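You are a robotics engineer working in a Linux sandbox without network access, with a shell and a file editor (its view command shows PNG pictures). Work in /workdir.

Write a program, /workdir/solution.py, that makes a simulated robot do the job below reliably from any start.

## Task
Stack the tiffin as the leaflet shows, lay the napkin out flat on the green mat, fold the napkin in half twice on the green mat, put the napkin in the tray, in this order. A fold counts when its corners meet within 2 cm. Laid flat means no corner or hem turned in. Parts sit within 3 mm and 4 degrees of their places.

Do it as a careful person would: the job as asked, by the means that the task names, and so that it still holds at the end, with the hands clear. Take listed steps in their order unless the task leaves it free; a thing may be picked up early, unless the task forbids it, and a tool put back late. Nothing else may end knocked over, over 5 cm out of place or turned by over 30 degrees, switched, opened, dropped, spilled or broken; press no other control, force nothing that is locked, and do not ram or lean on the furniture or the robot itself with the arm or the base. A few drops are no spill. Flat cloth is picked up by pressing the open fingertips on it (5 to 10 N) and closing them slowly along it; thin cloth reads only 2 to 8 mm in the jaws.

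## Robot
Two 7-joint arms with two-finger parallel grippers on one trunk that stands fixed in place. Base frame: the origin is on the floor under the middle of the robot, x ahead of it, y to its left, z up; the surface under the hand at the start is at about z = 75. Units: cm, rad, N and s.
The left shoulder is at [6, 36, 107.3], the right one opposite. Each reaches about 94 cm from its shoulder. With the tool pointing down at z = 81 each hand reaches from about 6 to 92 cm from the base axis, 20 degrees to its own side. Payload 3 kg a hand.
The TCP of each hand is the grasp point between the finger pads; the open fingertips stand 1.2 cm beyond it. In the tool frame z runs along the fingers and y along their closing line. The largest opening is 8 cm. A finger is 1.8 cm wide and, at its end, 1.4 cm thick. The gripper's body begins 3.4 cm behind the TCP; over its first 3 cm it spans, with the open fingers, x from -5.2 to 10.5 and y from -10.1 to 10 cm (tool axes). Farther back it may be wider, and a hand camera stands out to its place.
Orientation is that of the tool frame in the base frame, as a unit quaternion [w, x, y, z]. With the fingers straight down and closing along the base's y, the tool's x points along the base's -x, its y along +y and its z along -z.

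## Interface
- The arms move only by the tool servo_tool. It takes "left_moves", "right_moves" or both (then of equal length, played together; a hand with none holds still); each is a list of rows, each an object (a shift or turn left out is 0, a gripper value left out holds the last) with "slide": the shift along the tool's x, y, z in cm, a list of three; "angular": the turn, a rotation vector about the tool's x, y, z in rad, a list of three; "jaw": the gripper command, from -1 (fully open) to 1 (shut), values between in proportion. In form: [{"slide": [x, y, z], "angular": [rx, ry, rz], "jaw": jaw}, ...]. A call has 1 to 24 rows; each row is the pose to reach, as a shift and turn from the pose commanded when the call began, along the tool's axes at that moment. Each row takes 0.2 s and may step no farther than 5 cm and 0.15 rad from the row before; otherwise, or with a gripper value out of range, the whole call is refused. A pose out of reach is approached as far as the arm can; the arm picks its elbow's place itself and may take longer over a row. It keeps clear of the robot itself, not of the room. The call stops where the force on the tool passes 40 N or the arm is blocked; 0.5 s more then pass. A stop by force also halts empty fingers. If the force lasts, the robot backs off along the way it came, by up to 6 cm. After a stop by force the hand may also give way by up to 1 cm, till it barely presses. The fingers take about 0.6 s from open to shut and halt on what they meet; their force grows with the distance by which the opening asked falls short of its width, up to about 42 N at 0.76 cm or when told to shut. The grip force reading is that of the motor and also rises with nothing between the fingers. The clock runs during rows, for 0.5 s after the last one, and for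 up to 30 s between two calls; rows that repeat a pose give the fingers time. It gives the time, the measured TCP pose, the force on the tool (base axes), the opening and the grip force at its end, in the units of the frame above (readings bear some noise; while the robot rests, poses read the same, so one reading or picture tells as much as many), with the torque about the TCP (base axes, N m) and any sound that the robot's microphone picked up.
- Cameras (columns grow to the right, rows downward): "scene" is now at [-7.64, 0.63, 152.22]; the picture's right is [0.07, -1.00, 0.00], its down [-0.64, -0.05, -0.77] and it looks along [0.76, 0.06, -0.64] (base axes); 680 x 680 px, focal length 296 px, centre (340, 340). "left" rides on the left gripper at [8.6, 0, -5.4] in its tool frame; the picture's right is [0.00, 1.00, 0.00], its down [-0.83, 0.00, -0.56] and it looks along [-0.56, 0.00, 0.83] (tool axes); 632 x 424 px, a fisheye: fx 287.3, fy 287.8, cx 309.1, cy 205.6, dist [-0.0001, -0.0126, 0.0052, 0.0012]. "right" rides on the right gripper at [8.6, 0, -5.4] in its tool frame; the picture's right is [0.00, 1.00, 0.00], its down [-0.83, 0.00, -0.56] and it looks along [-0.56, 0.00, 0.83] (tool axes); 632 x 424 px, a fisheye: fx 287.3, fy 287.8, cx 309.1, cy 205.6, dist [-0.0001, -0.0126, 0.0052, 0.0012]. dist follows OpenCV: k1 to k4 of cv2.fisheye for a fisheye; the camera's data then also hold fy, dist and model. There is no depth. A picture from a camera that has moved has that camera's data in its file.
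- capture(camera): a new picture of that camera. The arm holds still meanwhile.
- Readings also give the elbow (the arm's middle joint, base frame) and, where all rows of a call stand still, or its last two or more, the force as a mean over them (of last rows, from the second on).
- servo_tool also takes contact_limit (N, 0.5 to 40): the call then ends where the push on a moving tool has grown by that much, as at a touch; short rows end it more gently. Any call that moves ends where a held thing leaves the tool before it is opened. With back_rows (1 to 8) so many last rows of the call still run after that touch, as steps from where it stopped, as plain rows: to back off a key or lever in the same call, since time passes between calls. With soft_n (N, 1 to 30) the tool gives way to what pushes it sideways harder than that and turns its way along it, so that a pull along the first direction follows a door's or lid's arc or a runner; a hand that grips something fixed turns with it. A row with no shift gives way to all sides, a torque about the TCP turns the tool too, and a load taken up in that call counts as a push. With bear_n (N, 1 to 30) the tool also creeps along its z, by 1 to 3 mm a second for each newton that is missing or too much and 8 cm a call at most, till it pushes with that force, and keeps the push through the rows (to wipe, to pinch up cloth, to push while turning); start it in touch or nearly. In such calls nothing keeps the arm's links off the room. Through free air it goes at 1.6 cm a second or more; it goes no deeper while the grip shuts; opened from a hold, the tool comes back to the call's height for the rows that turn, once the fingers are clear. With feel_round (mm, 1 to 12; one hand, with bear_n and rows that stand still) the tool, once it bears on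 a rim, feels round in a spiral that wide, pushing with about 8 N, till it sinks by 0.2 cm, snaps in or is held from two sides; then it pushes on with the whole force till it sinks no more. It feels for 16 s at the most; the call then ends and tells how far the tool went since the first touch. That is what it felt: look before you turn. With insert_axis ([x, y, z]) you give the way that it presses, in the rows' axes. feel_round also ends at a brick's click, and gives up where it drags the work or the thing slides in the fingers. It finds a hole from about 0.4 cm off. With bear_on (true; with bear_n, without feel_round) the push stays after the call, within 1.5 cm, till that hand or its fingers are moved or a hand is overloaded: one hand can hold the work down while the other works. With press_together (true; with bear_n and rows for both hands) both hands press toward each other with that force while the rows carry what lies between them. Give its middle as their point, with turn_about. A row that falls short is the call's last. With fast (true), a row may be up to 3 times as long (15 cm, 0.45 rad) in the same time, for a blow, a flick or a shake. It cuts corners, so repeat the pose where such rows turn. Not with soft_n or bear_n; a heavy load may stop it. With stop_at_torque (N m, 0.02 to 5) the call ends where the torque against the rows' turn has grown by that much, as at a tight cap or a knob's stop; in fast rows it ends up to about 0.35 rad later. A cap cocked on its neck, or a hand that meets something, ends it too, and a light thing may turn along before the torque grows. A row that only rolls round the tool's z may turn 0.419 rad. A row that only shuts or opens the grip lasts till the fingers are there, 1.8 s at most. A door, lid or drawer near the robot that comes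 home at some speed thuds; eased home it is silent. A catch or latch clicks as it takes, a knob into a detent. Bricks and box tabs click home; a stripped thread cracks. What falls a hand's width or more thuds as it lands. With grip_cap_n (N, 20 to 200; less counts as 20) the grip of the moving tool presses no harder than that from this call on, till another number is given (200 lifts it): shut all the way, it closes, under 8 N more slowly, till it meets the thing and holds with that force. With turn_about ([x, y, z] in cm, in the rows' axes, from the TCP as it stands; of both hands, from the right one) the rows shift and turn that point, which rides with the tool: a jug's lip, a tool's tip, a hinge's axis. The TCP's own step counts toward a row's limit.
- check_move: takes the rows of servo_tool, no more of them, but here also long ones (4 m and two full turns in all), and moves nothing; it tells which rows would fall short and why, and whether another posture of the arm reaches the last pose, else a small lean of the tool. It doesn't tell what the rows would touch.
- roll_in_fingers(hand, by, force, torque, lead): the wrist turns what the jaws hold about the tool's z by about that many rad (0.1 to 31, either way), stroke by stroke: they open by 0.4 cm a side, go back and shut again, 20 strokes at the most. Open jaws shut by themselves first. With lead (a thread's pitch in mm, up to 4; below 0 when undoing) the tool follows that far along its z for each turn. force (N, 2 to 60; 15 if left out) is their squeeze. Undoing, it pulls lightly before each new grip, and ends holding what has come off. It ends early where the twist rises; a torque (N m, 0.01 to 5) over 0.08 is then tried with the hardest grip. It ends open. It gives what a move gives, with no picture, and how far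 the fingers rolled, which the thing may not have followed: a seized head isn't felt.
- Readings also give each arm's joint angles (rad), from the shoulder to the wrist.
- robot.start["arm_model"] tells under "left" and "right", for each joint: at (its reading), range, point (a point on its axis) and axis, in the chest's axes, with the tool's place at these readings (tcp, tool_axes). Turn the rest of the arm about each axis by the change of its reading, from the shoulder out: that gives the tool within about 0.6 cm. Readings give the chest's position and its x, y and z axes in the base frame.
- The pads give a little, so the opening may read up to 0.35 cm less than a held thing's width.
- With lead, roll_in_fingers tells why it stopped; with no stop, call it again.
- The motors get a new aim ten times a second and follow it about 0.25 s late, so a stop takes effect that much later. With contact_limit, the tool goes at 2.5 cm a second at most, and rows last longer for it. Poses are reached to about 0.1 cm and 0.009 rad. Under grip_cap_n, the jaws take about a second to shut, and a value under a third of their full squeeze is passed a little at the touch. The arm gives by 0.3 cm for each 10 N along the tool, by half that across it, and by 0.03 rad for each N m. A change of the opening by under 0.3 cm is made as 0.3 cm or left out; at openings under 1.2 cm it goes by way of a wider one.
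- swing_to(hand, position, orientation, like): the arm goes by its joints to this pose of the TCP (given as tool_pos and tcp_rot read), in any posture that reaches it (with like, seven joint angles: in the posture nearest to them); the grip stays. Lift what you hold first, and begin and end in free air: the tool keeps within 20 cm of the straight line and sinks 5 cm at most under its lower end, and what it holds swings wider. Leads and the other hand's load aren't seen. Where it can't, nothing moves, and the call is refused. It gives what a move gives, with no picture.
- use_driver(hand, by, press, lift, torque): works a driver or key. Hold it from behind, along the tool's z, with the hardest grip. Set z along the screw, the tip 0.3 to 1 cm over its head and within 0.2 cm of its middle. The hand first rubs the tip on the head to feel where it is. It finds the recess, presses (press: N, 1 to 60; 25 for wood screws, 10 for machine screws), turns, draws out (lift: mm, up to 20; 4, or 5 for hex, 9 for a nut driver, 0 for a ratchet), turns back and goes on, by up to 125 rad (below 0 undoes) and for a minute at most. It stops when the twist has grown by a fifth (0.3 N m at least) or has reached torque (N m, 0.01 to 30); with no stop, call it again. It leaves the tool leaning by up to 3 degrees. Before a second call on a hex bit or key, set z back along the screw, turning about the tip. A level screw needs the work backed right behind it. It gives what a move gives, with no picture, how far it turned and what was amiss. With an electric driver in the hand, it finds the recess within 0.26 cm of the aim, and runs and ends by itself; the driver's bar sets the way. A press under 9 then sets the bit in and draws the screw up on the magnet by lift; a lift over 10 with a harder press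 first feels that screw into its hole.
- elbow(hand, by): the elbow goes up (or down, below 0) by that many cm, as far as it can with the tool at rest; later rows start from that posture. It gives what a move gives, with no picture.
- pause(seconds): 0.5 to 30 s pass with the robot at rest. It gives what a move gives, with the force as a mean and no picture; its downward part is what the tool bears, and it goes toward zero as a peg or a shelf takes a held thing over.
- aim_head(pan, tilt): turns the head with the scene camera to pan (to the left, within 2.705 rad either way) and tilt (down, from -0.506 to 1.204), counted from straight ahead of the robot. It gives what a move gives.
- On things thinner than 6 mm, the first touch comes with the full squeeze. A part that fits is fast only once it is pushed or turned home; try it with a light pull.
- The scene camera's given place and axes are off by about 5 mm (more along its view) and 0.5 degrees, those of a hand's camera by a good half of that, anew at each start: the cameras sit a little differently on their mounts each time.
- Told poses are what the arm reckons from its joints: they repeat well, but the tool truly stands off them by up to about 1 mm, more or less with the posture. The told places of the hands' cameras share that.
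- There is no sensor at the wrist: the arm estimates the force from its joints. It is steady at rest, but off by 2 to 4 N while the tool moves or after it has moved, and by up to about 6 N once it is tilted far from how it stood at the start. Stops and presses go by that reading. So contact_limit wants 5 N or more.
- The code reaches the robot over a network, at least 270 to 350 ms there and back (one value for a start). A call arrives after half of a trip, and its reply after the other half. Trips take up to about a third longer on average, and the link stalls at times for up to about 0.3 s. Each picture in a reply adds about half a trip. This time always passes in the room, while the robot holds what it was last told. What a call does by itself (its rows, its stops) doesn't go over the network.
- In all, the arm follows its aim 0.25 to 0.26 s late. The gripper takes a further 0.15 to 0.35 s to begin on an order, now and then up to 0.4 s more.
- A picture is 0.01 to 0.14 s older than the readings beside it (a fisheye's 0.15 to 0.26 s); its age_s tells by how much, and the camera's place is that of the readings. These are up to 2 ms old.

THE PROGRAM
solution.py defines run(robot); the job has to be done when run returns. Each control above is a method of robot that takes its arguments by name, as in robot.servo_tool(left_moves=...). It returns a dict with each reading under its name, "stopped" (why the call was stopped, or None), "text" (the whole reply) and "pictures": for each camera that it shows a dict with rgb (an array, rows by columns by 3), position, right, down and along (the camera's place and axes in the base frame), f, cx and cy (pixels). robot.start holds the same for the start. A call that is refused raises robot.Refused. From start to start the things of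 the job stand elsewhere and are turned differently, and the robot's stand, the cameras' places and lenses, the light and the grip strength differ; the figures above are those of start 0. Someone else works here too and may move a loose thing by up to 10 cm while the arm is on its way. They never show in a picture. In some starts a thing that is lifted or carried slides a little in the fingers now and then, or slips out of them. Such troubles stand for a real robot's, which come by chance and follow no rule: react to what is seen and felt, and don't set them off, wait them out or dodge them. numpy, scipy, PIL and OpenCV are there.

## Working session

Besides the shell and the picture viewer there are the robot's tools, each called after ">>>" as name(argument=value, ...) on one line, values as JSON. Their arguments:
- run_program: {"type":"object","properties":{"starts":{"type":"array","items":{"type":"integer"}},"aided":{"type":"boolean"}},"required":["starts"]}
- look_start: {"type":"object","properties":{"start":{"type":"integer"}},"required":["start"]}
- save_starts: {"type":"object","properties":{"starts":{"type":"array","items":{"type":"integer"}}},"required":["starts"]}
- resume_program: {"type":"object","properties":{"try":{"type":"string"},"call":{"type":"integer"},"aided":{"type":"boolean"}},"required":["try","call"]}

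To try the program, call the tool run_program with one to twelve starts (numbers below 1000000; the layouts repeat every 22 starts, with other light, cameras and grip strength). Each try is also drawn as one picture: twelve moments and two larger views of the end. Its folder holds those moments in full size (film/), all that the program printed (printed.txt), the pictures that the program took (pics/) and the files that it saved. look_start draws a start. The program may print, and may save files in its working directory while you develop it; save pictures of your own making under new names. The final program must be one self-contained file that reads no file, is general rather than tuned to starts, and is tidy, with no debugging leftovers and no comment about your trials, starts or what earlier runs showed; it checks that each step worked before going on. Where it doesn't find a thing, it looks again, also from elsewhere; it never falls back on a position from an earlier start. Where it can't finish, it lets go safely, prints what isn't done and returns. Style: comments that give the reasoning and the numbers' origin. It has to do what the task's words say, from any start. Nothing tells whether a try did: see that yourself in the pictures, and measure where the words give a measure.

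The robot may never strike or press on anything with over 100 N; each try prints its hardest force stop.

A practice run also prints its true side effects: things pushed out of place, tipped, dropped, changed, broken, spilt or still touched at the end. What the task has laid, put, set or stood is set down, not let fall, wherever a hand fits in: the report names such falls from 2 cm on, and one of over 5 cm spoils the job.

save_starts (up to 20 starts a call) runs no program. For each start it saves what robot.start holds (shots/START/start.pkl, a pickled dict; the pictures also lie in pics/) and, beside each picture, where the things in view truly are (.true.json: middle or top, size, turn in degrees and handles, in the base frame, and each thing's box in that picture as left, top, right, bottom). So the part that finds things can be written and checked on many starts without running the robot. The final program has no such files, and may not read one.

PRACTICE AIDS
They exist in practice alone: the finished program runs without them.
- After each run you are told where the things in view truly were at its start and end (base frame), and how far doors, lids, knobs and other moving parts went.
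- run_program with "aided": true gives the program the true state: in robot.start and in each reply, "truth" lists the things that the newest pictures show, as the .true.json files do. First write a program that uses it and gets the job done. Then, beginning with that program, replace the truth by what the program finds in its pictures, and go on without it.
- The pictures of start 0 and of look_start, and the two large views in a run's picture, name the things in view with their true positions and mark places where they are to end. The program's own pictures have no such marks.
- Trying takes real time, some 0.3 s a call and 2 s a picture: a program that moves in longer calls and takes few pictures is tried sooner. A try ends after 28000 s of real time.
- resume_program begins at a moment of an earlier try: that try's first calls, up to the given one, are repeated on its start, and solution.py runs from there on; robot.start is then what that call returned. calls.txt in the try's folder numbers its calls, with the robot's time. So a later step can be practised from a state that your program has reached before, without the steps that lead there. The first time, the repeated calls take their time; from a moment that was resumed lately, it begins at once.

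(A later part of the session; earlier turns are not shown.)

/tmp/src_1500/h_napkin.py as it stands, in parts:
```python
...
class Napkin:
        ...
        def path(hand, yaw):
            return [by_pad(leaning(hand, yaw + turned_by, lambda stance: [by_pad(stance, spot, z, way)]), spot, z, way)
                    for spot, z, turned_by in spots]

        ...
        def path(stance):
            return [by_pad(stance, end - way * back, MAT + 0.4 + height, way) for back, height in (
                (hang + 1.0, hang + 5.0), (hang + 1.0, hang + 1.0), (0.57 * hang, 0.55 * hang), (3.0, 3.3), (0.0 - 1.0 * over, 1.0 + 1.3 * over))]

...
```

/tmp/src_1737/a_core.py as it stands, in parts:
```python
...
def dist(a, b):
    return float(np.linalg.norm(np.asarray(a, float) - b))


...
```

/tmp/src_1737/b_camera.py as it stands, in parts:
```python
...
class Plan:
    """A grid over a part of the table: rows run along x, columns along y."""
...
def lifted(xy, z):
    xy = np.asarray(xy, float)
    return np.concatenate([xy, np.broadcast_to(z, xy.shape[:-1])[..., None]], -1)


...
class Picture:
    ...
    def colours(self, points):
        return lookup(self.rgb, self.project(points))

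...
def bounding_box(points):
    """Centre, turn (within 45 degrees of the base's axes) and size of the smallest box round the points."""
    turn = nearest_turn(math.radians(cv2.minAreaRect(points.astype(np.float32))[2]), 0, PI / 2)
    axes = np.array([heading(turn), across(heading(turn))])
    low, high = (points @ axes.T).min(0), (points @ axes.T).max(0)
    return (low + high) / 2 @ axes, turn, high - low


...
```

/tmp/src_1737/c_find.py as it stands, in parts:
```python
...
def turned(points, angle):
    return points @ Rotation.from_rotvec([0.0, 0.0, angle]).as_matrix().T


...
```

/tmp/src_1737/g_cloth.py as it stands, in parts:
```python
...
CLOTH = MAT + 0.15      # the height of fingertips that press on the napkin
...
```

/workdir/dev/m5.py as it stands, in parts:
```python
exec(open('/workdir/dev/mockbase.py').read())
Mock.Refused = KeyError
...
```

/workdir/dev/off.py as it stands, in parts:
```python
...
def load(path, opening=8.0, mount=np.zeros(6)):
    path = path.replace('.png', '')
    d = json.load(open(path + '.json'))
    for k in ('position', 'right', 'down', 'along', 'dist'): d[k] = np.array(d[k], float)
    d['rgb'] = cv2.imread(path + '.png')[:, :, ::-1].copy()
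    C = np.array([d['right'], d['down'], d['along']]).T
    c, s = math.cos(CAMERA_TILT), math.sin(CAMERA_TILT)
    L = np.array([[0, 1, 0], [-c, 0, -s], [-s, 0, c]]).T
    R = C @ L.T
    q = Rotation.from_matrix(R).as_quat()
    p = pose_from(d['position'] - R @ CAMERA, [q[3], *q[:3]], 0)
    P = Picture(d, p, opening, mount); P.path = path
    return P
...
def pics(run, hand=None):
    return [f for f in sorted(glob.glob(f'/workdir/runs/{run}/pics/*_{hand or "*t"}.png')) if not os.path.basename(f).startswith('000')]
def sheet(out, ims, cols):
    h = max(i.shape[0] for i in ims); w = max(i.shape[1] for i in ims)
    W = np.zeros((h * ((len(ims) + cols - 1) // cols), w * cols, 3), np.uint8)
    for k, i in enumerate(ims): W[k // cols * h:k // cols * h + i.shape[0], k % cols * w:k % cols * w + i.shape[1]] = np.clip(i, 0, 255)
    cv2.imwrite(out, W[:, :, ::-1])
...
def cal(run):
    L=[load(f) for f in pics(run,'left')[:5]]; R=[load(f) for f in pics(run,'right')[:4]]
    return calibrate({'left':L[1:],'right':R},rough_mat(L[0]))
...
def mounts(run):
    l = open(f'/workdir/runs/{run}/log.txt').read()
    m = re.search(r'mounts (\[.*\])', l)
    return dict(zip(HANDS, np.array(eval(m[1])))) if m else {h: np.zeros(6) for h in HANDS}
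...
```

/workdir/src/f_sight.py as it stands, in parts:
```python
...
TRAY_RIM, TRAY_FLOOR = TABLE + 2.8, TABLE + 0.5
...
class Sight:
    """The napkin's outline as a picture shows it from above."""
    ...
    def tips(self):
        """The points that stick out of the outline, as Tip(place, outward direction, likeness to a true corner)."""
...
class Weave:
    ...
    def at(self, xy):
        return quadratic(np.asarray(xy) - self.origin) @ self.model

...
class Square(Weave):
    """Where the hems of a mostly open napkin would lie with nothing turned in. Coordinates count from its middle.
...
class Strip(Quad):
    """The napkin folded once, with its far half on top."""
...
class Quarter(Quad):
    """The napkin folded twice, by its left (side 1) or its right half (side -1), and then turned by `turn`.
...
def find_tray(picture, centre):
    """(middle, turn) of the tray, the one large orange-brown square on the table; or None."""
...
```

>>> run_program(starts=[1012,1015,1017,1019,1021,1023,1025,1027,1029,1030,1032,1033], aided=false)

```text
start 1012: the program ran to its end; ended at 898 s after 330 calls; force stops 0; side effects: none; picture: runs/078_start1012/film.png
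truly, at the start (base frame, cm): rice tin middle [54.9, 39.4, 77.3], turned -90.0 degrees; dal tin middle [72.2, 27.0, 77.3], turned -91.0 degrees; stew tin middle [66.4, 43.2, 77.3], turned -89.0 degrees; tiffin lid middle [85.0, 38.6, 76.7], turned -87.0 degrees; napkin middle [84.3, -33.9, 76.7], its own corners [[83.0, -24.0, 75.3], [88.5, -30.8, 75.1], [91.6, -40.3, 75.1], [76.8, -33.1, 75.1]], 26% lying open; green mat top [66.5, 2.5, 75.2], turned 90.0 degrees; tray top [56.5, -30.0, 75.5], turned -106.0 degrees; tray middle [56.5, -30.0, 76.4], turned -106.0 degrees; tiffin carrier middle [58.7, 27.0, 82.0], turned -90.0 degrees; spice scoop middle [59.0, 58.0, 75.5], turned -20.0 degrees
truly, at the end (base frame, cm): rice tin middle [58.0, 27.0, 77.6], turned -108.0 degrees; dal tin middle [58.0, 27.1, 81.5], turned -4.0 degrees; stew tin middle [58.0, 27.0, 85.4], turned -91.0 degrees; tiffin lid middle [57.9, 27.0, 88.7], turned -44.0 degrees; napkin middle [57.3, -30.8, 76.1], its own corners [[55.5, -21.5, 75.8], [56.2, -21.8, 75.9], [56.2, -22.2, 76.6], [55.3, -22.5, 76.7]], 24% lying open; green mat top [66.5, 2.5, 75.2], turned 90.0 degrees; tray top [56.6, -30.0, 75.5], turned -106.0 degrees; salt cup middle [58.0, 66.5, 77.0], turned -90.0 degrees; turmeric cup middle [58.0, 75.5, 77.0], turned -90.0 degrees; spice scoop middle [59.0, 58.0, 75.5], turned -20.0 degrees; spice box lid middle [73.5, 69.0, 76.8], turned -90.0 degrees; spice box middle [66.0, 92.5, 77.3], turned -90.0 degrees; tray middle [56.6, -30.0, 76.4], turned -106.0 degrees
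All done.

start 1015: the program ran to its end; ended at 1535 s after 559 calls; force stops 0; side effects: none; picture: runs/078_start1015/film.png
truly, at the start (base frame, cm): rice tin middle [53.2, 43.3, 77.3], turned -68.0 degrees; dal tin middle [71.3, 28.1, 77.3], turned -91.0 degrees; stew tin middle [69.2, 44.3, 77.3], turned -98.0 degrees; tiffin lid middle [86.0, 34.3, 76.7], turned -83.0 degrees; napkin middle [84.3, -33.9, 76.7], its own corners [[83.0, -24.0, 75.3], [88.5, -30.8, 75.1], [91.6, -40.3, 75.1], [76.8, -33.1, 75.1]], 26% lying open; green mat top [66.5, 2.5, 75.2], turned 90.0 degrees; tray top [59.9, -28.2, 75.5], turned -92.0 degrees; tray middle [59.9, -28.2, 76.4], turned -92.0 degrees; tiffin carrier middle [58.7, 27.0, 82.0], turned -90.0 degrees
truly, at the end (base frame, cm): rice tin middle [58.1, 26.9, 77.6], turned -71.0 degrees; dal tin middle [58.1, 26.9, 81.5], turned -5.0 degrees; stew tin middle [58.0, 26.9, 85.4], turned -102.0 degrees; tiffin lid middle [57.9, 26.9, 88.7], turned -33.0 degrees; napkin middle [60.3, -29.5, 75.9], its own corners [[64.0, -20.7, 76.4], [63.8, -20.9, 76.3], [63.3, -21.6, 77.3], [62.8, -21.7, 77.3]], 27% lying open; green mat top [66.5, 2.5, 75.2], turned 90.0 degrees; tray top [59.9, -28.2, 75.5], turned -92.0 degrees; salt cup middle [58.0, 66.5, 77.0], turned -90.0 degrees; turmeric cup middle [58.0, 75.5, 77.0], turned -90.0 degrees; spice scoop middle [59.0, 58.0, 75.5], turned -20.0 degrees; spice box lid middle [73.5, 69.0, 76.8], turned -90.0 degrees; spice box middle [66.0, 92.5, 77.3], turned -90.0 degrees
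Not done, or not within measure: laying the napkin flat.

start 1017: the program ran to its end; ended at 1618 s after 605 calls; force stops 0; side effects: none; picture: runs/078_start1017/film.png
truly, at the start (base frame, cm): rice tin middle [52.0, 44.4, 77.3], turned -82.0 degrees; dal tin middle [71.5, 28.3, 77.3], turned -91.0 degrees; stew tin middle [71.7, 40.2, 77.3], turned -88.0 degrees; tiffin lid middle [84.1, 31.9, 76.7], turned -94.0 degrees; napkin middle [84.3, -33.9, 76.7], its own corners [[83.0, -24.0, 75.3], [88.5, -30.9, 75.1], [91.6, -40.3, 75.1], [76.7, -33.1, 75.1]], 26% lying open; green mat top [66.5, 2.5, 75.2], turned 90.0 degrees; tray top [60.7, -29.5, 75.5], turned -99.0 degrees; tray middle [60.7, -29.5, 76.4], turned -99.0 degrees; tiffin carrier middle [58.7, 27.0, 82.0], turned -90.0 degrees
truly, at the end (base frame, cm): rice tin middle [58.1, 27.2, 77.6], turned -82.0 degrees; dal tin middle [58.1, 27.2, 81.5], turned 88.0 degrees; stew tin middle [58.0, 27.1, 85.4], turned -76.0 degrees; tiffin lid middle [57.9, 27.2, 88.7], turned -30.0 degrees; napkin middle [60.2, -31.9, 76.3], its own corners [[53.1, -24.9, 76.1], [51.7, -29.0, 75.7], [54.0, -27.5, 77.6], [53.7, -27.8, 76.3]], 23% lying open; green mat top [66.5, 2.5, 75.2], turned 90.0 degrees; tray top [60.7, -29.5, 75.5], turned -99.0 degrees; salt cup middle [58.1, 66.5, 77.0], turned -90.0 degrees; turmeric cup middle [58.1, 75.5, 77.0], turned -90.0 degrees; spice scoop middle [59.1, 58.0, 75.5], turned -20.0 degrees; spice box lid middle [73.5, 69.0, 76.8], turned -90.0 degrees; spice box middle [66.0, 92.5, 77.3], turned -90.0 degrees
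Beginning anew, as laying the folded napkin in the tray has gone wrong.
Not done, or not within measure: the second fold; laying the folded napkin in the tray.

start 1019: the program ran to its end; ended at 1381 s after 517 calls; force stops 2, the hardest at 40 N; side effects: none; picture: runs/078_start1019/film.png
truly, at the start (base frame, cm): rice tin middle [54.2, 51.7, 77.3], turned -97.0 degrees; dal tin middle [72.5, 37.0, 77.3], turned -90.0 degrees; stew tin middle [68.6, 53.9, 77.3], turned -72.0 degrees; tiffin lid middle [84.0, 49.1, 76.7], turned -97.0 degrees; napkin middle [84.3, -23.9, 76.7], its own corners [[83.0, -14.0, 75.3], [88.5, -20.8, 75.1], [91.6, -30.3, 75.1], [76.8, -23.1, 75.1]], 26% lying open; green mat top [66.5, 12.5, 75.2], turned 90.0 degrees; tray top [52.4, -21.6, 75.5], turned -118.0 degrees; tiffin carrier middle [58.7, 37.0, 82.0], turned -90.0 degrees; tray middle [52.4, -21.6, 76.4], turned -118.0 degrees
truly, at the end (base frame, cm): rice tin middle [58.1, 37.0, 77.6], turned -101.0 degrees; dal tin middle [58.2, 37.0, 81.5], turned 3.0 degrees; stew tin middle [58.1, 37.0, 85.4], turned -75.0 degrees; tiffin lid middle [58.0, 37.0, 88.7], turned -70.0 degrees; napkin middle [53.5, -22.6, 76.0], its own corners [[54.3, -13.3, 76.5], [54.5, -13.6, 76.2], [54.2, -13.8, 76.5], [53.5, -13.8, 76.2]], 25% lying open; green mat top [66.5, 12.5, 75.2], turned 90.0 degrees; tray top [52.5, -21.6, 75.5], turned -118.0 degrees; spice scoop middle [59.0, 68.0, 75.5], turned -20.0 degrees; salt cup middle [58.0, 76.5, 77.0], turned -90.0 degrees; turmeric cup middle [58.0, 85.5, 77.0], turned -90.0 degrees; spice box lid middle [73.5, 79.0, 76.8], turned -90.0 degrees; tiffin carrier middle [58.7, 37.0, 82.0], turned -91.0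 degrees
Not done, or not within measure: laying the napkin flat.

start 1021: the program ran to its end; ended at 1306 s after 474 calls; force stops 6, the hardest at 40 N; side effects: none; picture: runs/078_start1021/film.png
truly, at the start (base frame, cm): rice tin middle [54.0, 51.2, 77.3], turned -81.0 degrees; dal tin middle [71.9, 36.9, 77.3], turned -95.0 degrees; stew tin middle [67.6, 54.9, 77.3], turned -85.0 degrees; tiffin lid middle [86.3, 43.9, 76.7], turned -101.0 degrees; napkin middle [84.3, -23.9, 76.7], its own corners [[83.0, -14.0, 75.3], [88.5, -20.9, 75.1], [91.6, -30.3, 75.1], [76.7, -23.1, 75.1]], 26% lying open; green mat top [66.5, 12.5, 75.2], turned 90.0 degrees; tray top [60.3, -21.2, 75.5], turned -99.0 degrees; tiffin carrier middle [58.7, 37.0, 82.0], turned -90.0 degrees; tray middle [60.3, -21.2, 76.4], turned -99.0 degrees
truly, at the end (base frame, cm): rice tin middle [58.1, 36.9, 77.6], turned -90.0 degrees; dal tin middle [58.1, 36.9, 81.5], turned -9.0 degrees; stew tin middle [58.1, 36.9, 85.4], turned -103.0 degrees; tiffin lid middle [58.1, 37.0, 88.7], turned -51.0 degrees; napkin middle [61.9, -20.2, 75.9], its own corners [[58.0, -12.5, 76.5], [57.9, -14.7, 75.9], [57.5, -11.8, 76.9], [58.5, -11.0, 75.6]], 27% lying open; green mat top [66.5, 12.5, 75.2], turned 90.0 degrees; tray top [60.3, -21.2, 75.5], turned -99.0 degrees; spice scoop middle [59.1, 68.0, 75.5], turned -20.0 degrees; salt cup middle [58.1, 76.5, 77.0], turned -90.0 degrees; turmeric cup middle [58.1, 85.5, 77.0], turned -90.0 degrees; spice box lid middle [73.5, 79.0, 76.8], turned -90.0 degrees; tiffin carrier middle [58.7, 36.9, 82.0], turned -91.0 degrees
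Not done, or not within measure: the first fold; the second fold; laying the folded napkin in the tray.

start 1023: the program ran to its end; ended at 720 s after 279 calls; force stops 0; side effects: none; picture: runs/078_start1023/film.png
truly, at the start (base frame, cm): rice tin middle [57.8, 55.1, 77.3], turned -117.0 degrees; dal tin middle [72.6, 37.0, 77.3], turned -90.0 degrees; stew tin middle [70.9, 50.3, 77.3], turned -94.0 degrees; tiffin lid middle [83.8, 43.1, 76.7], turned -94.0 degrees; napkin middle [84.3, -23.9, 76.7], its own corners [[83.0, -14.0, 75.3], [88.5, -20.9, 75.1], [91.6, -30.3, 75.1], [76.7, -23.1, 75.1]], 26% lying open; green mat top [66.5, 12.5, 75.2], turned 90.0 degrees; tray top [61.3, -19.1, 75.5], turned -84.0 degrees; tray middle [61.3, -19.1, 76.4], turned -84.0 degrees; tiffin carrier middle [58.7, 37.0, 82.0], turned -90.0 degrees
truly, at the end (base frame, cm): rice tin middle [58.0, 36.8, 77.6], turned -126.0 degrees; dal tin middle [58.1, 36.9, 81.5], turned 177.0 degrees; stew tin middle [58.0, 36.9, 85.4], turned -116.0 degrees; tiffin lid middle [57.9, 36.9, 88.7], turned -29.0 degrees; napkin middle [62.2, -20.6, 75.8], its own corners [[65.1, -11.3, 76.3], [65.4, -11.7, 76.3], [63.9, -12.3, 76.7], [63.8, -12.4, 76.4]], 27% lying open; green mat top [66.5, 12.5, 75.2], turned 90.0 degrees; tray top [61.3, -19.1, 75.5], turned -84.0 degrees; spice scoop middle [59.1, 68.0, 75.5], turned -20.0 degrees; salt cup middle [58.1, 76.5, 77.0], turned -90.0 degrees; turmeric cup middle [58.1, 85.5, 77.0], turned -90.0 degrees; spice box lid middle [73.5, 79.0, 76.8], turned -90.0 degrees; tiffin carrier middle [58.6, 36.8, 82.0], turned -89.0 degrees
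All done.

start 1025: the program ran to its end; ended at 1388 s after 523 calls; force stops 1, the hardest at 40 N; side effects: none; picture: runs/078_start1025/film.png
truly, at the start (base frame, cm): rice tin middle [56.9, 41.1, 77.3], turned -65.0 degrees; dal tin middle [72.1, 27.1, 77.3], turned -92.0 degrees; stew tin middle [71.7, 43.6, 77.3], turned -87.0 degrees; tiffin lid middle [84.9, 37.3, 76.7], turned -71.0 degrees; napkin middle [84.3, -33.9, 76.7], its own corners [[83.0, -24.0, 75.3], [88.5, -30.9, 75.1], [91.6, -40.3, 75.1], [76.7, -33.1, 75.1]], 26% lying open; green mat top [66.5, 2.5, 75.2], turned 90.0 degrees; tray top [57.4, -31.5, 75.5], turned -71.0 degrees; tiffin carrier middle [58.7, 27.0, 82.0], turned -90.0 degrees; tray middle [57.4, -31.5, 76.4], turned -71.0 degrees; spice scoop middle [59.1, 58.0, 75.5], turned -20.0 degrees; salt cup middle [58.1, 66.5, 77.0], turned -90.0 degrees
truly, at the end (base frame, cm): rice tin middle [58.1, 26.9, 77.6], turned -66.0 degrees; dal tin middle [58.1, 26.9, 81.5], turned -8.0 degrees; stew tin middle [58.0, 26.9, 85.4], turned -91.0 degrees; tiffin lid middle [58.0, 26.9, 88.7], turned -57.0 degrees; napkin middle [58.3, -32.5, 75.8], its own corners [[57.1, -25.1, 75.9], [59.2, -23.1, 75.8], [59.2, -23.1, 75.6], [59.4, -24.3, 76.9]], 26% lying open; green mat top [66.5, 2.5, 75.2], turned 90.0 degrees; tray top [57.4, -31.5, 75.5], turned -71.0 degrees; salt cup middle [58.1, 66.5, 77.0], turned -90.0 degrees; turmeric cup middle [58.1, 75.5, 77.0], turned -90.0 degrees; spice scoop middle [59.1, 58.0, 75.5], turned -20.0 degrees; spice box lid middle [73.5, 69.0, 76.8], turned -90.0 degrees; spice box middle [66.0, 92.5, 77.3], turned -90.0 degrees; tray middle [57.4, -31.5, 76.4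], turned -71.0 degrees
Not done, or not within measure: laying the napkin flat.

start 1027: the program ran to its end; ended at 1340 s after 494 calls; force stops 0; side effects: none; picture: runs/078_start1027/film.png
truly, at the start (base frame, cm): rice tin middle [53.0, 41.4, 77.3], turned -115.0 degrees; dal tin middle [72.5, 27.0, 77.3], turned -90.0 degrees; stew tin middle [69.9, 43.9, 77.3], turned -119.0 degrees; tiffin lid middle [85.2, 37.8, 76.7], turned -119.0 degrees; napkin middle [84.3, -33.9, 76.7], its own corners [[83.0, -24.0, 75.3], [88.5, -30.8, 75.1], [91.6, -40.3, 75.1], [76.8, -33.1, 75.1]], 26% lying open; green mat top [66.5, 2.5, 75.2], turned 90.0 degrees; tray top [60.7, -30.2, 75.5], turned -74.0 degrees; tiffin carrier middle [58.7, 27.0, 82.0], turned -90.0 degrees; tray middle [60.7, -30.2, 76.4], turned -74.0 degrees
truly, at the end (base frame, cm): rice tin middle [58.1, 27.0, 77.6], turned -118.0 degrees; dal tin middle [58.1, 27.0, 81.5], turned -2.0 degrees; stew tin middle [58.1, 27.0, 85.4], turned -123.0 degrees; tiffin lid middle [58.1, 27.0, 88.7], turned -70.0 degrees; napkin middle [67.3, -3.0, 75.6], its own corners [[73.8, 11.6, 75.8], [55.9, 7.9, 75.3], [56.8, -17.7, 75.1], [75.3, -13.6, 76.8]], 72% lying open; green mat top [66.5, 2.5, 75.2], turned 90.0 degrees; tray top [60.7, -30.2, 75.5], turned -74.0 degrees; salt cup middle [58.0, 66.5, 77.0], turned -90.0 degrees; turmeric cup middle [58.0, 75.5, 77.0], turned -90.0 degrees; spice scoop middle [59.0, 58.0, 75.5], turned -20.0 degrees; spice box lid middle [73.5, 69.0, 76.8], turned -90.0 degrees; spice box middle [66.0, 92.5, 77.3], turned -90.0 degrees; tray middle [60.7, -30.2, 76.4], turned -74.0 degrees
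Beginning anew, as laying the folded napkin in the tray has gone wrong.
Giving up: the napkin does not come to lie flat.
Not done, or not within measure: laying the napkin flat; the first fold; the second fold; laying the folded napkin in the tray.

start 1029: the program ran to its end; ended at 891 s after 330 calls; force stops 0; side effects: none; picture: runs/078_start1029/film.png
truly, at the start (base frame, cm): rice tin middle [57.0, 41.1, 77.3], turned -71.0 degrees; dal tin middle [71.0, 27.0, 77.3], turned -91.0 degrees; stew tin middle [70.7, 43.7, 77.3], turned -99.0 degrees; tiffin lid middle [85.7, 34.8, 76.7], turned -59.0 degrees; napkin middle [84.3, -33.9, 76.7], its own corners [[83.0, -24.0, 75.3], [88.5, -30.9, 75.1], [91.6, -40.3, 75.1], [76.7, -33.1, 75.1]], 26% lying open; green mat top [66.5, 2.5, 75.2], turned 90.0 degrees; tray top [54.1, -32.8, 75.5], turned -98.0 degrees; tiffin carrier middle [58.7, 27.0, 82.0], turned -90.0 degrees; tray middle [54.1, -32.8, 76.4], turned -98.0 degrees; tiffin leaflet middle [92.3, 3.7, 88.3], turned -90.0 degrees
truly, at the end (base frame, cm): rice tin middle [58.2, 26.9, 77.6], turned -81.0 degrees; dal tin middle [58.2, 26.9, 81.5], turned 10.0 degrees; stew tin middle [58.2, 27.0, 85.4], turned -104.0 degrees; tiffin lid middle [58.1, 27.1, 88.7], turned -10.0 degrees; napkin middle [52.1, -33.2, 76.0], its own corners [[57.9, -25.3, 75.8], [58.0, -26.5, 75.6], [57.9, -26.5, 76.5], [57.2, -26.2, 76.9]], 25% lying open; green mat top [66.5, 2.5, 75.2], turned 90.0 degrees; tray top [54.1, -32.7, 75.5], turned -98.0 degrees; salt cup middle [58.1, 66.5, 77.0], turned -90.0 degrees; turmeric cup middle [58.1, 75.5, 77.0], turned -90.0 degrees; spice scoop middle [59.1, 58.0, 75.5], turned -20.0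 degrees; spice box lid middle [73.5, 69.0, 76.8], turned -90.0 degrees; spice box middle [66.0, 92.5, 77.3], turned -90.0 degrees; tray middle [54.1, -32.7, 76.4], turned -98.0 degrees
Not done, or not within measure: laying the folded napkin in the tray.

start 1030: the program ran to its end; ended at 1245 s after 450 calls; force stops 1, the hardest at 40 N; side effects: none; picture: runs/078_start1030/film.png
truly, at the start (base frame, cm): rice tin middle [49.7, 53.4, 77.3], turned -84.0 degrees; dal tin middle [71.8, 38.1, 77.3], turned -92.0 degrees; stew tin middle [69.8, 51.9, 77.3], turned -65.0 degrees; tiffin lid middle [85.3, 47.4, 76.7], turned -109.0 degrees; napkin middle [84.3, -23.9, 76.7], its own corners [[83.0, -14.0, 75.3], [88.5, -20.8, 75.1], [91.6, -30.3, 75.1], [76.8, -23.1, 75.1]], 26% lying open; green mat top [66.5, 12.5, 75.2], turned 90.0 degrees; tray top [61.6, -19.5, 75.5], turned -79.0 degrees; tiffin carrier middle [58.7, 37.0, 82.0], turned -90.0 degrees; tray middle [61.6, -19.5, 76.4], turned -79.0 degrees; spice scoop middle [59.0, 68.0, 75.5], turned -20.0 degrees
truly, at the end (base frame, cm): rice tin middle [58.1, 37.0, 77.6], turned -89.0 degrees; dal tin middle [58.1, 37.0, 81.5], turned 94.0 degrees; stew tin middle [58.0, 37.0, 85.4], turned -69.0 degrees; tiffin lid middle [58.0, 37.0, 88.7], turned -73.0 degrees; napkin middle [62.7, -21.2, 75.9], its own corners [[63.9, -11.9, 76.6], [64.8, -12.6, 76.7], [65.1, -13.1, 76.7], [64.5, -11.8, 75.6]], 26% lying open; green mat top [66.5, 12.5, 75.2], turned 90.0 degrees; tray top [61.6, -19.5, 75.5], turned -79.0 degrees; spice scoop middle [59.0, 68.0, 75.5], turned -20.0 degrees; salt cup middle [58.0, 76.5, 77.0], turned -90.0 degrees; turmeric cup middle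 [58.0, 85.5, 77.0], turned -90.0 degrees; spice box lid middle [73.5, 79.0, 76.8], turned -90.0 degrees; tiffin carrier middle [58.6, 37.0, 82.0], turned -90.0 degrees
Not done, or not within measure: the second fold.

start 1032: the program ran to its end; ended at 861 s after 328 calls; force stops 4, the hardest at 40 N; side effects: none; picture: runs/078_start1032/film.png
truly, at the start (base frame, cm): rice tin middle [55.5, 53.0, 77.3], turned -81.0 degrees; dal tin middle [71.6, 37.5, 77.3], turned -81.0 degrees; stew tin middle [67.4, 53.1, 77.3], turned -89.0 degrees; tiffin lid middle [80.7, 50.7, 76.7], turned -109.0 degrees; napkin middle [84.3, -23.9, 76.7], its own corners [[83.0, -14.0, 75.3], [88.5, -20.8, 75.1], [91.6, -30.3, 75.1], [76.8, -23.1, 75.1]], 26% lying open; green mat top [66.5, 12.5, 75.2], turned 90.0 degrees; tray top [53.6, -18.1, 75.5], turned -93.0 degrees; tiffin carrier middle [58.7, 37.0, 82.0], turned -90.0 degrees; tray middle [53.6, -18.1, 76.4], turned -93.0 degrees; spice scoop middle [59.0, 68.0, 75.5], turned -20.0 degrees
truly, at the end (base frame, cm): rice tin middle [58.0, 37.0, 77.6], turned -87.0 degrees; dal tin middle [58.0, 37.0, 81.5], turned 3.0 degrees; stew tin middle [58.0, 37.0, 85.4], turned -92.0 degrees; tiffin lid middle [57.9, 36.9, 88.7], turned -74.0 degrees; napkin middle [53.8, -18.6, 76.0], its own corners [[57.8, -9.9, 75.6], [58.4, -10.8, 76.1], [56.1, -9.5, 76.1], [57.8, -11.3, 77.2]], 27% lying open; green mat top [66.5, 12.5, 75.2], turned 90.0 degrees; tray top [53.6, -18.1, 75.5], turned -93.0 degrees; spice scoop middle [59.0, 68.0, 75.5], turned -20.0 degrees; salt cup middle [58.0, 76.5, 77.0], turned -90.0 degrees; turmeric cup middle [58.0, 85.5, 77.0], turned -90.0 degrees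; spice box lid middle [73.5, 79.0, 76.8], turned -90.0 degrees; tiffin carrier middle [58.6, 37.0, 82.0], turned -92.0 degrees
Beginning anew, as the first fold has gone wrong.
Not done, or not within measure: the second fold; laying the folded napkin in the tray.

start 1033: the program ran to its end; ended at 1017 s after 384 calls; force stops 0; side effects: none; picture: runs/078_start1033/film.png
truly, at the start (base frame, cm): rice tin middle [54.2, 42.7, 77.3], turned -75.0 degrees; dal tin middle [71.7, 27.8, 77.3], turned -84.0 degrees; stew tin middle [68.4, 41.6, 77.3], turned -68.0 degrees; tiffin lid middle [84.0, 33.4, 76.7], turned -91.0 degrees; napkin middle [84.3, -33.9, 76.7], its own corners [[83.0, -24.0, 75.3], [88.5, -30.8, 75.1], [91.6, -40.3, 75.1], [76.8, -33.1, 75.1]], 26% lying open; green mat top [66.5, 2.5, 75.2], turned 90.0 degrees; tray top [58.2, -30.9, 75.5], turned -67.0 degrees; tiffin carrier middle [58.7, 27.0, 82.0], turned -90.0 degrees; tray middle [58.2, -30.9, 76.4], turned -67.0 degrees
truly, at the end (base frame, cm): rice tin middle [58.1, 27.0, 77.6], turned -80.0 degrees; dal tin middle [58.2, 27.0, 81.5], turned 94.0 degrees; stew tin middle [58.1, 27.0, 85.4], turned -72.0 degrees; tiffin lid middle [58.0, 27.0, 88.7], turned -26.0 degrees; napkin middle [60.0, -31.9, 75.8], its own corners [[59.9, -23.0, 76.5], [59.7, -22.9, 76.3], [60.1, -22.6, 75.6], [60.2, -24.6, 76.2]], 26% lying open; green mat top [66.5, 2.5, 75.2], turned 90.0 degrees; tray top [58.2, -30.9, 75.5], turned -67.0 degrees; salt cup middle [58.0, 66.5, 77.0], turned -90.0 degrees; turmeric cup middle [58.0, 75.5, 77.0], turned -90.0 degrees; spice scoop middle [59.0, 58.0, 75.5], turned -20.0 degrees; spice box lid middle [73.5, 69.0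, 76.8], turned -90.0 degrees; spice box middle [66.0, 92.5, 77.3], turned -90.0 degrees; tray middle [58.2, -30.9, 76.4], turned -67.0 degrees
Not done, or not within measure: the second fold.
```

```bash
cd /workdir; cp solution.py /tmp/sol_078.py; cp -r src /tmp/src_078; ls -la --time-style=full-iso runs/078_start1017 | head; python3 - <<'EOF'
import numpy as np
from scipy.spatial.distance import pdist
E={1012:[[55.5, -21.5, 75.8], [56.2, -21.8, 75.9], [56.2, -22.2, 76.6], [55.3, -22.5, 76.7]],
1015:[[64.0, -20.7, 76.4], [63.8, -20.9, 76.3], [63.3, -21.6, 77.3], [62.8, -21.7, 77.3]],
1017:[[53.1, -24.9, 76.1], [51.7, -29.0, 75.7], [54.0, -27.5, 77.6], [53.7, -27.8, 76.3]],
1019:[[54.3, -13.3, 76.5], [54.5, -13.6, 76.2], [54.2, -13.8, 76.5], [53.5, -13.8, 76.2]],
1021:[[58.0, -12.5, 76.5], [57.9, -14.7, 75.9], [57.5, -11.8, 76.9], [58.5, -11.0, 75.6]],
1023:[[65.1, -11.3, 76.3], [65.4, -11.7, 76.3], [63.9, -12.3, 76.7], [63.8, -12.4, 76.4]],
1025:[[57.1, -25.1, 75.9], [59.2, -23.1, 75.8], [59.2, -23.1, 75.6], [59.4, -24.3, 76.9]],
1029:[[57.9, -25.3, 75.8], [58.0, -26.5, 75.6], [57.9, -26.5, 76.5], [57.2, -26.2, 76.9]],
1030:[[63.9, -11.9, 76.6], [64.8, -12.6, 76.7], [65.1, -13.1, 76.7], [64.5, -11.8, 75.6]],
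1032:[[57.8, -9.9, 75.6], [58.4, -10.8, 76.1], [56.1, -9.5, 76.1], [57.8, -11.3, 77.2]],
1033:[[59.9, -23.0, 76.5], [59.7, -22.9, 76.3], [60.1, -22.6, 75.6], [60.2, -24.6, 76.2]]}
for k,c in E.items():
    c=np.array(c); print(k, pdist(c[:,:2]).max().round(2), pdist(c).max().round(2))
EOF
```

```text
total 1100
drwxr-xr-x   4 agent agent   4096 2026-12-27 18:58:21.241318079 +0000 .
drwxr-xr-x 322 agent agent  12288 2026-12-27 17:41:02.873096336 +0000 ..
-rw-r--r--   1 agent agent  13811 1970-01-01 00:00:00.000000000 +0000 calls.txt
drwxr-xr-x   2 agent agent   4096 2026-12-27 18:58:21.001318067 +0000 film
-rw-r--r--   1 agent agent 977813 1970-01-01 00:00:00.000000000 +0000 film.png
drwxr-xr-x   2 agent agent   4096 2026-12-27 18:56:57.096092216 +0000 pics
-rw-r--r--   1 agent agent    160 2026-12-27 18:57:00.049314197 +0000 printed.txt
-rw-r--r--   1 agent agent  99742 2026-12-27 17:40:26.228050990 +0000 solution.py
1012 1.14 1.39
1015 1.56 1.8
1017 4.33 4.35
1019 1.02 1.02
1021 3.75 3.76
1023 1.75 1.75
1025 2.9 2.92
1029 1.2 1.58
1030 1.7 1.81
1032 2.64 2.71
1033 2.0 2.09
```

```bash
cd /workdir; cat > /tmp/an6.py <<'EOF'
import sys; sys.path.insert(0,'/workdir/dev')
from off import *
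import glob, pickle
from multiprocessing import Pool
def job(d):
    run=os.path.basename(d); out=['== '+run]; mat,mounts,q=cal(run); fs=pics(run)
    rows=[]
    for f in fs[17:]:
        hand='left' if 'left' in f else 'right'; P=load(f,mount=mounts[hand]); dd=json.load(open(f.replace('.png','.json')))
        pos,al=np.array(dd['position']),np.array(dd['along'])
        if pos[2]<100: continue
        c=(pos+al*(75.3-pos[2])/al[2])[:2]
        S=Sight(P,c)
        if not S.found: continue
        S=Sight(P,S.centre)
        if not S.found: continue
        rows.append((f,S.centre,S.area,S.whole))
    keep=[]; stripes=None; shear=0; shift=0; tips=None; side=-1
    for i,(f,c,a,w) in enumerate(rows):
        hand='left' if 'left' in f else 'right'; P=load(f,mount=mounts[hand]); n=os.path.basename(f)[:3]
        size=bounding_box(Sight(P,c).border)[2]
        nxt=rows[i+1][2] if i+1<len(rows) else 0
        if a>560 and 300<nxt<400:
            Q=Square(Sight(P,c,CLOTH)); stripes=Q.stripes; shear=Q.shear; state='flat'
            out.append('%s flat rough %.2f corner gaps %s max %.2f exc %.2f fit %.2f shear %.2f'%(n,Q.roughness,Q.gaps[::14],Q.gaps.max(),Q.excess,Q.fit,Q.shear)); keep.append((f,c,'flat'))
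        elif stripes is not None and state=='flat':
            s=Strip(Sight(P,c,CLOTH+0.3),stripes); shift=0.5*shear+0.7*s.overhang; tips=s.tips; state='strip'
            out.append('%s strip %s shift %.2f'%(n,np.array([(s.lengths[1::2].max()-13)/1.3,np.abs(s.lengths[::2]-26.7).max()/1.4,s.gaps.max()/1.5,s.excess/1.1,(1-s.fit)/0.1]),shift)); keep.append((f,c,'strip'))
        elif stripes is not None and state in('strip','quarter') and a<230 and w and size.max()<17.5 and abs(c[1]-mat[1])<14:
            side=1.0 if c[1]<mat[1]-1.4 else -1.0; oc=tips[int(side<0)]; hidden=[oc,oc-(0.3,1.2*shift)]
            q=Quarter(Sight(P,c,CLOTH+0.7),stripes,side); sp=spatial.distance.pdist([*hidden,q.tip,q.open_corner]).max(); state='quarter'
            out.append('%s quarter side %d %s len %s tip-h %s open-h %s'%(n,side,np.array([sp/1.8,np.abs(q.lengths-13.05).max()/1.3,q.gaps.max()/1.2,q.excess,(1-q.fit)/0.15]),q.lengths,q.tip-np.mean(hidden,0),q.open_corner-np.mean(hidden,0))); keep.append((f,c,'quarter'))
        elif stripes is not None and state=='quarter' and a<260 and c[1]<mat[1]-20:
            T=find_tray(P,c)
            best=None
            for turn in np.arange(-0.4,4,0.2):
                S=Sight(P,c,TRAY_FLOOR+0.8)
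                if side<0 and turn>1.3 or side>0 and turn<1.5: continue
                q=Quarter(S,stripes,side,turn)
                key=(round(q.open_corner[0],1))
                if best is None or key not in best:
                    best=(best or [])+[key]
                    reach=np.abs(turned(lifted(q.border-T[0],0.0),-T[1])[:,:2]).max() if T else 0
                    out.append('%s tray turn %.1f %s tip %s open %s'%(n,turn,np.array([(reach-9)/1.2,dist(q.tip,q.open_corner)/1.7,(q.lengths.max()-13)/1.6,(13-q.lengths.min())/2.8,q.gaps.max()/1.6,(1-q.fit)/0.35]),q.tip,q.open_corner))
            state='tray'; keep.append((f,c,'tray'))
    pickle.dump((mounts,keep),open('/tmp/keep_%s.pkl'%run,'wb'))
    return out
def safe(d):
    try: return job(d)
    except Exception as e:
        import traceback; return [d+' ERR '+traceback.format_exc()[-400:]]
with Pool(12) as p:
    for o in p.map(safe,sorted(glob.glob('/workdir/runs/078_*'))):
        for l in o: print(l)
EOF
OMP_NUM_THREADS=1 OPENBLAS_NUM_THREADS=1 timeout 150 python3 /tmp/an6.py
```

```text
== 078_start1012
241 flat rough 0.75 corner gaps [0.65 0.5  0.73 0.9 ] max 0.90 exc 0.09 fit 1.00 shear -0.35
274 strip [0.2  0.16 0.42 0.25 0.  ] shift -0.07
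331 quarter side -1 [0.92 0.6  0.44 0.95 0.1 ] len [12.93 12.27 13.11 12.77] tip-h [ 0.03 -1.61] open-h [ 0.17 -0.31]
341 quarter side -1 [0.26 0.64 0.44 0.83 0.  ] len [12.64 12.21 12.99 12.95] tip-h [ 0.12 -0.32] open-h [0.22 0.13]
350 quarter side -1 [0.34 0.65 0.41 0.89 0.  ] len [12.52 12.2  13.08 12.84] tip-h [0.25 0.08] open-h [0.27 0.49]
379 tray turn -0.4 [-0.27  0.7   0.67  0.57  0.8   0.04] tip [ 65.78 -28.65] open [ 64.71 -28.1 ]
379 tray turn 0.4 [-0.27  0.54  0.67  0.57  0.8   0.04] tip [ 55.84 -22.48] open [ 55.21 -21.82]
== 078_start1015
486 flat rough 1.58 corner gaps [0.74 0.68 1.89 0.92] max 1.89 exc 0.24 fit 1.00 shear -0.14
513 strip [0.49 0.38 0.67 0.35 0.02] shift 0.06
568 quarter side -1 [0.69 0.35 0.14 0.23 0.  ] len [12.93 12.6  12.73 12.94] tip-h [-0.91 -0.61] open-h [-0.7  -0.48]
577 quarter side -1 [0.27 0.67 0.3  0.46 0.  ] len [13.01 12.62 12.86 12.18] tip-h [ 0.16 -0.22] open-h [-0.32 -0.1 ]
587 quarter side -1 [0.25 0.62 0.28 0.46 0.  ] len [12.89 12.59 12.87 12.24] tip-h [ 0.19 -0.06] open-h [-0.25  0.03]
615 tray turn -0.4 [0.34 0.78 0.23 0.01 0.27 0.03] tip [ 68.19 -32.14] open [ 68.87 -33.27]
615 tray turn -0.2 [0.34 0.6  0.23 0.01 0.27 0.03] tip [ 63.33 -21.87] open [ 63.78 -20.95]
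615 tray turn 1.2 [ 0.34 10.73  0.23  0.01  0.27  0.03] tip [ 68.42 -19.21] open [ 51.45 -25.88]
== 078_start1017
245 flat rough 0.91 corner gaps [0.44 0.31 0.58 1.09] max 1.09 exc 0.00 fit 1.00 shear -1.12
273 strip [-0.03  0.9   0.81  0.42  0.  ] shift -1.17
329 quarter side 1 [0.8  0.22 0.36 0.22 0.  ] len [12.81 12.91 13.27 12.77] tip-h [-0.69  0.14] open-h [-0.28 -0.37]
338 quarter side 1 [0.8  0.72 0.38 0.51 0.  ] len [12.83 13.49 13.11 12.11] tip-h [0.31 0.07] open-h [ 0.2  -0.37]
361 tray turn 1.6 [-1.16  2.98  1.12  1.98  0.36  0.13] tip [ 68.58 -23.89] open [ 63.52 -24.05]
361 tray turn 2.0 [-1.16  7.22  1.12  1.98  0.36  0.13] tip [ 68.58 -23.89] open [ 56.59 -21.28]
541 flat rough 0.70 corner gaps [0.33 0.   0.84 0.42] max 1.02 exc 0.34 fit 0.95 shear -1.28
568 strip [0.21 0.3  0.52 0.29 0.37] shift -1.23
622 quarter side 1 [1.44 1.19 0.83 0.42 0.62] len [13.47 14.21 14.6  12.33] tip-h [-0.04  1.85] open-h [ 0.36 -0.6 ]
631 quarter side 1 [0.84 0.88 0.98 0.42 0.19] len [12.99 14.2  13.95 12.9 ] tip-h [0.33 0.67] open-h [ 0.52 -0.62]
641 quarter side 1 [0.88 0.95 0.96 0.33 0.11] len [12.94 14.28 13.71 12.67] tip-h [0.18 0.36] open-h [ 0.5 -0.7]
662 tray turn 1.6 [0.4  2.1  1.42 0.72 1.24 0.67] tip [ 64.17 -23.04] open [ 66.54 -25.7 ]
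662 tray turn 2.4 [ 0.4  11.1   1.42  0.72  1.24  0.67] tip [ 70.13 -24.86] open [ 51.27 -25.3 ]
== 078_start1019
461 flat rough 1.02 corner gaps [1.22 0.21 0.11 0.38] max 1.22 exc 0.09 fit 1.00 shear 0.92
487 strip [0.35 0.54 0.55 0.34 0.  ] shift 0.66
541 quarter side -1 [0.47 0.41 0.27 0.23 0.  ] len [12.73 12.51 13.08 12.72] tip-h [-0.36 -0.17] open-h [-0.48  0.15]
551 quarter side -1 [0.47 0.47 0.23 0.29 0.  ] len [12.65 12.61 12.99 12.44] tip-h [0.1  0.02] open-h [-0.32  0.15]
574 tray turn -0.4 [-0.13  0.3   0.42  0.5   0.82  0.  ] tip [ 62.44 -22.04] open [ 61.98 -21.82]
574 tray turn 0.0 [-0.13 10.55  0.42  0.5   0.82  0.  ] tip [ 66.65 -26.1 ] open [ 53.92 -13.47]
== 078_start1021
405 flat rough 0.52 corner gaps [0.6  0.63 0.21 0.32] max 0.75 exc 0.18 fit 1.00 shear -0.02
432 strip [-0.19  0.38  1.14  0.39  0.  ] shift -0.03
487 quarter side -1 [0.7  0.98 0.41 0.38 0.01] len [12.66 13.08 14.33 14.22] tip-h [-1.03  0.39] open-h [-0.57  0.96]
496 quarter side -1 [0.7  1.13 0.85 0.3  0.05] len [12.64 12.83 14.52 13.55] tip-h [0.15 0.05] open-h [0.05 1.24]
529 tray turn -0.4 [0.19 0.42 1.5  0.09 0.64 0.07] tip [ 70.67 -16.62] open [ 69.96 -16.68]
529 tray turn 0.4 [0.19 8.41 1.5  0.09 0.64 0.07] tip [ 70.67 -16.62] open [ 57.66 -10.7 ]
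== 078_start1023
199 flat rough 0.79 corner gaps [0.52 0.14 0.94 0.39] max 0.94 exc 0.17 fit 1.00 shear 0.11
227 strip [0.36 0.17 0.57 0.52 0.  ] shift 0.35
283 quarter side -1 [0.61 0.41 0.19 0.67 0.  ] len [13.06 12.51 13.21 12.65] tip-h [-0.15 -0.85] open-h [-0.16 -0.02]
293 quarter side -1 [0.29 0.7  0.3  0.54 0.  ] len [12.61 12.14 13.   13.45] tip-h [ 0.02 -0.08] open-h [0.1  0.15]
322 tray turn -0.4 [0.57 0.72 0.8  0.35 0.48 0.  ] tip [ 69.93 -22.26] open [ 70.55 -23.33]
322 tray turn -0.2 [0.57 3.21 0.8  0.35 0.48 0.  ] tip [61.   -7.72] open [ 65.05 -11.38]
== 078_start1025
449 flat rough 1.03 corner gaps [0.34 1.23 0.2  0.85] max 1.23 exc 0.27 fit 0.99 shear -0.43
476 strip [0.36 0.29 0.5  0.34 0.  ] shift -0.22
532 quarter side -1 [0.91 0.5  0.25 0.29 0.17] len [13.44 12.4  13.06 13.38] tip-h [-1.43 -0.6 ] open-h [-0.4  -0.22]
541 quarter side -1 [0.23 0.52 0.18 0.91 0.  ] len [13.28 12.37 13.27 12.57] tip-h [-0.22 -0.28] open-h [-0.23 -0.02]
550 quarter side -1 [0.22 0.55 0.21 0.25 0.  ] len [13.29 12.34 13.39 12.5 ] tip-h [0.09 0.06] open-h [-0.   0.1]
578 tray turn -0.4 [0.24 0.54 0.21 0.29 0.23 0.  ] tip [ 68.14 -33.02] open [ 67.4  -33.57]
578 tray turn 0.0 [0.24 0.48 0.21 0.29 0.23 0.  ] tip [ 59.36 -24.01] open [ 59.08 -23.26]
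== 078_start1027
264 flat rough 0.39 corner gaps [0.13 0.   0.25 0.47] max 0.53 exc 0.33 fit 1.00 shear -1.91
291 strip [0.01 1.06 0.8  0.55 0.  ] shift -1.72
348 quarter side 1 [1.85 1.13 1.07 0.53 0.49] len [13.35 14.25 14.52 11.61] tip-h [0.78 2.23] open-h [ 1.14 -0.61]
357 quarter side 1 [1.16 0.95 0.95 0.35 0.2 ] len [12.95 14.28 13.98 12.09] tip-h [0.68 0.76] open-h [ 0.9  -0.75]
367 quarter side 1 [1.37 0.93 0.92 0.46 0.04] len [12.46 14.22 13.71 11.85] tip-h [ 0.35 -0.2 ] open-h [ 0.58 -1.32]
389 tray turn 1.6 [-0.27  0.76  1.38  0.45  0.83  0.34] tip [ 67.03 -25.06] open [ 68.31 -24.81]
389 tray turn 2.2 [-0.27  7.01  1.38  0.45  0.83  0.34] tip [ 67.03 -25.06] open [ 55.33 -22.75]
== 078_start1029
260 flat rough 0.70 corner gaps [0.71 0.84 0.24 0.3 ] max 0.89 exc 0.31 fit 1.00 shear 0.55
288 strip [0.27 0.43 0.45 0.34 0.  ] shift 0.68
345 quarter side -1 [0.5  0.42 0.24 0.43 0.01] len [12.76 12.5  13.47 12.61] tip-h [-0.08 -0.3 ] open-h [-0.02  0.48]
355 quarter side -1 [0.5  0.48 0.23 1.03 0.  ] len [12.86 12.42 13.1  12.67] tip-h [0.18 0.11] open-h [0.16 0.44]
378 tray turn -0.4 [0.6  0.7  0.52 0.51 0.61 1.06] tip [ 57.86 -26.48] open [ 58.01 -25.3 ]
378 tray turn 1.0 [0.6  1.69 0.52 0.51 0.61 1.06] tip [ 47.46 -28.55] open [ 44.76 -27.59]
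== 078_start1030
374 flat rough 0.59 corner gaps [0.71 0.66 0.4  0.34] max 0.71 exc 0.26 fit 1.00 shear 1.04
402 strip [0.31 0.42 0.25 0.39 0.  ] shift 1.03
456 quarter side -1 [1.4  1.01 0.76 0.47 0.88] len [13.68 11.98 14.03 14.36] tip-h [ 0.35 -1.89] open-h [0.41 0.29]
465 quarter side -1 [0.79 1.04 0.73 0.62 0.03] len [12.8  12.23 13.69 14.4 ] tip-h [ 0.33 -0.47] open-h [0.27 0.74]
475 quarter side -1 [0.82 1.08 0.64 0.49 0.  ] len [12.48 12.23 13.31 14.45] tip-h [0.36 0.06] open-h [0.35 0.78]
503 tray turn -0.4 [0.54 0.41 0.49 0.15 0.68 0.12] tip [ 71.21 -22.72] open [ 71.62 -23.28]
503 tray turn -0.2 [ 0.54 10.96  0.49  0.15  0.68  0.12] tip [ 74.36 -27.42] open [ 64.34 -11.7 ]
== 078_start1032
256 flat rough 0.65 corner gaps [0.44 0.78 0.33 0.37] max 0.78 exc 0.18 fit 1.00 shear -0.49
285 strip [0.05 0.98 0.5  0.38 0.  ] shift -0.44
340 quarter side -1 [1.14 0.73 1.14 0.35 0.46] len [12.76 12.54 14.   13.44] tip-h [-0.46 -0.88] open-h [-0.06  1.15]
350 quarter side -1 [1.01 0.86 1.19 0.27 0.02] len [12.87 12.99 14.16 12.7 ] tip-h [0.27 0.06] open-h [0.11 1.55]
375 tray turn -0.4 [-0.44  1.32  0.99  0.17  1.03  0.05] tip [ 57.83 -10.96] open [57.8  -8.71]
== 078_start1033
312 flat rough 0.93 corner gaps [0.36 1.12 0.51 0.39] max 1.12 exc 0.05 fit 1.00 shear 0.02
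340 strip [0.29 0.4  0.43 0.35 0.  ] shift -0.11
396 quarter side -1 [0.44 0.38 0.25 0.57 0.  ] len [13.12 12.72 13.26 12.56] tip-h [-0.6  -0.32] open-h [-0.53  0.1 ]
405 quarter side -1 [0.27 0.86 0.42 0.54 0.  ] len [13.51 11.95 13.01 14.17] tip-h [0.34 0.05] open-h [ 0.29 -0.02]
434 tray turn -0.4 [0.55 0.47 0.22 0.3  0.22 0.  ] tip [ 69.7  -31.79] open [ 69.19 -32.41]
434 tray turn 0.0 [0.55 3.18 0.22 0.3  0.22 0.  ] tip [ 55.86 -19.21] open [ 59.92 -22.79]
```

```bash
cd /workdir; cat > /tmp/sh.py <<'EOF'
import sys; sys.path.insert(0,'/workdir/dev')
from off import *
import pickle
def view(P,c,half,px,label,z):
    pl=Plan(c,half,1/px); im=np.ascontiguousarray(np.clip(P.colours(pl.at(z))*1.15,0,255)[::-1,::-1]).astype(np.uint8)
    im=cv2.resize(im,(330,330)); cv2.putText(im,label,(3,14),0,0.5,(255,255,0),1); return im
for name,starts in (('a',(1012,1015,1019,1023)),('b',(1025,1029,1030,1033))):
    ims=[]
    for s in starts:
        mounts,keep=pickle.load(open('/tmp/keep_078_start%d.pkl'%s,'rb'))
        for kind,half in (('flat',17),('strip',17),('quarter',10),('tray',14)):
            f,c,_=[k for k in keep if k[2]==kind][-1]
            P=load(f,mount=mounts['left' if 'left' in f else 'right']); ims.append(view(P,c,half,165/half,'%d %s'%(s,kind),75.6))
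    sheet('/workdir/v/%s.png'%name,ims,4)
EOF
rm -f v/a.png v/b.png; OMP_NUM_THREADS=1 python3 /tmp/sh.py
```

```text
(no output)
```

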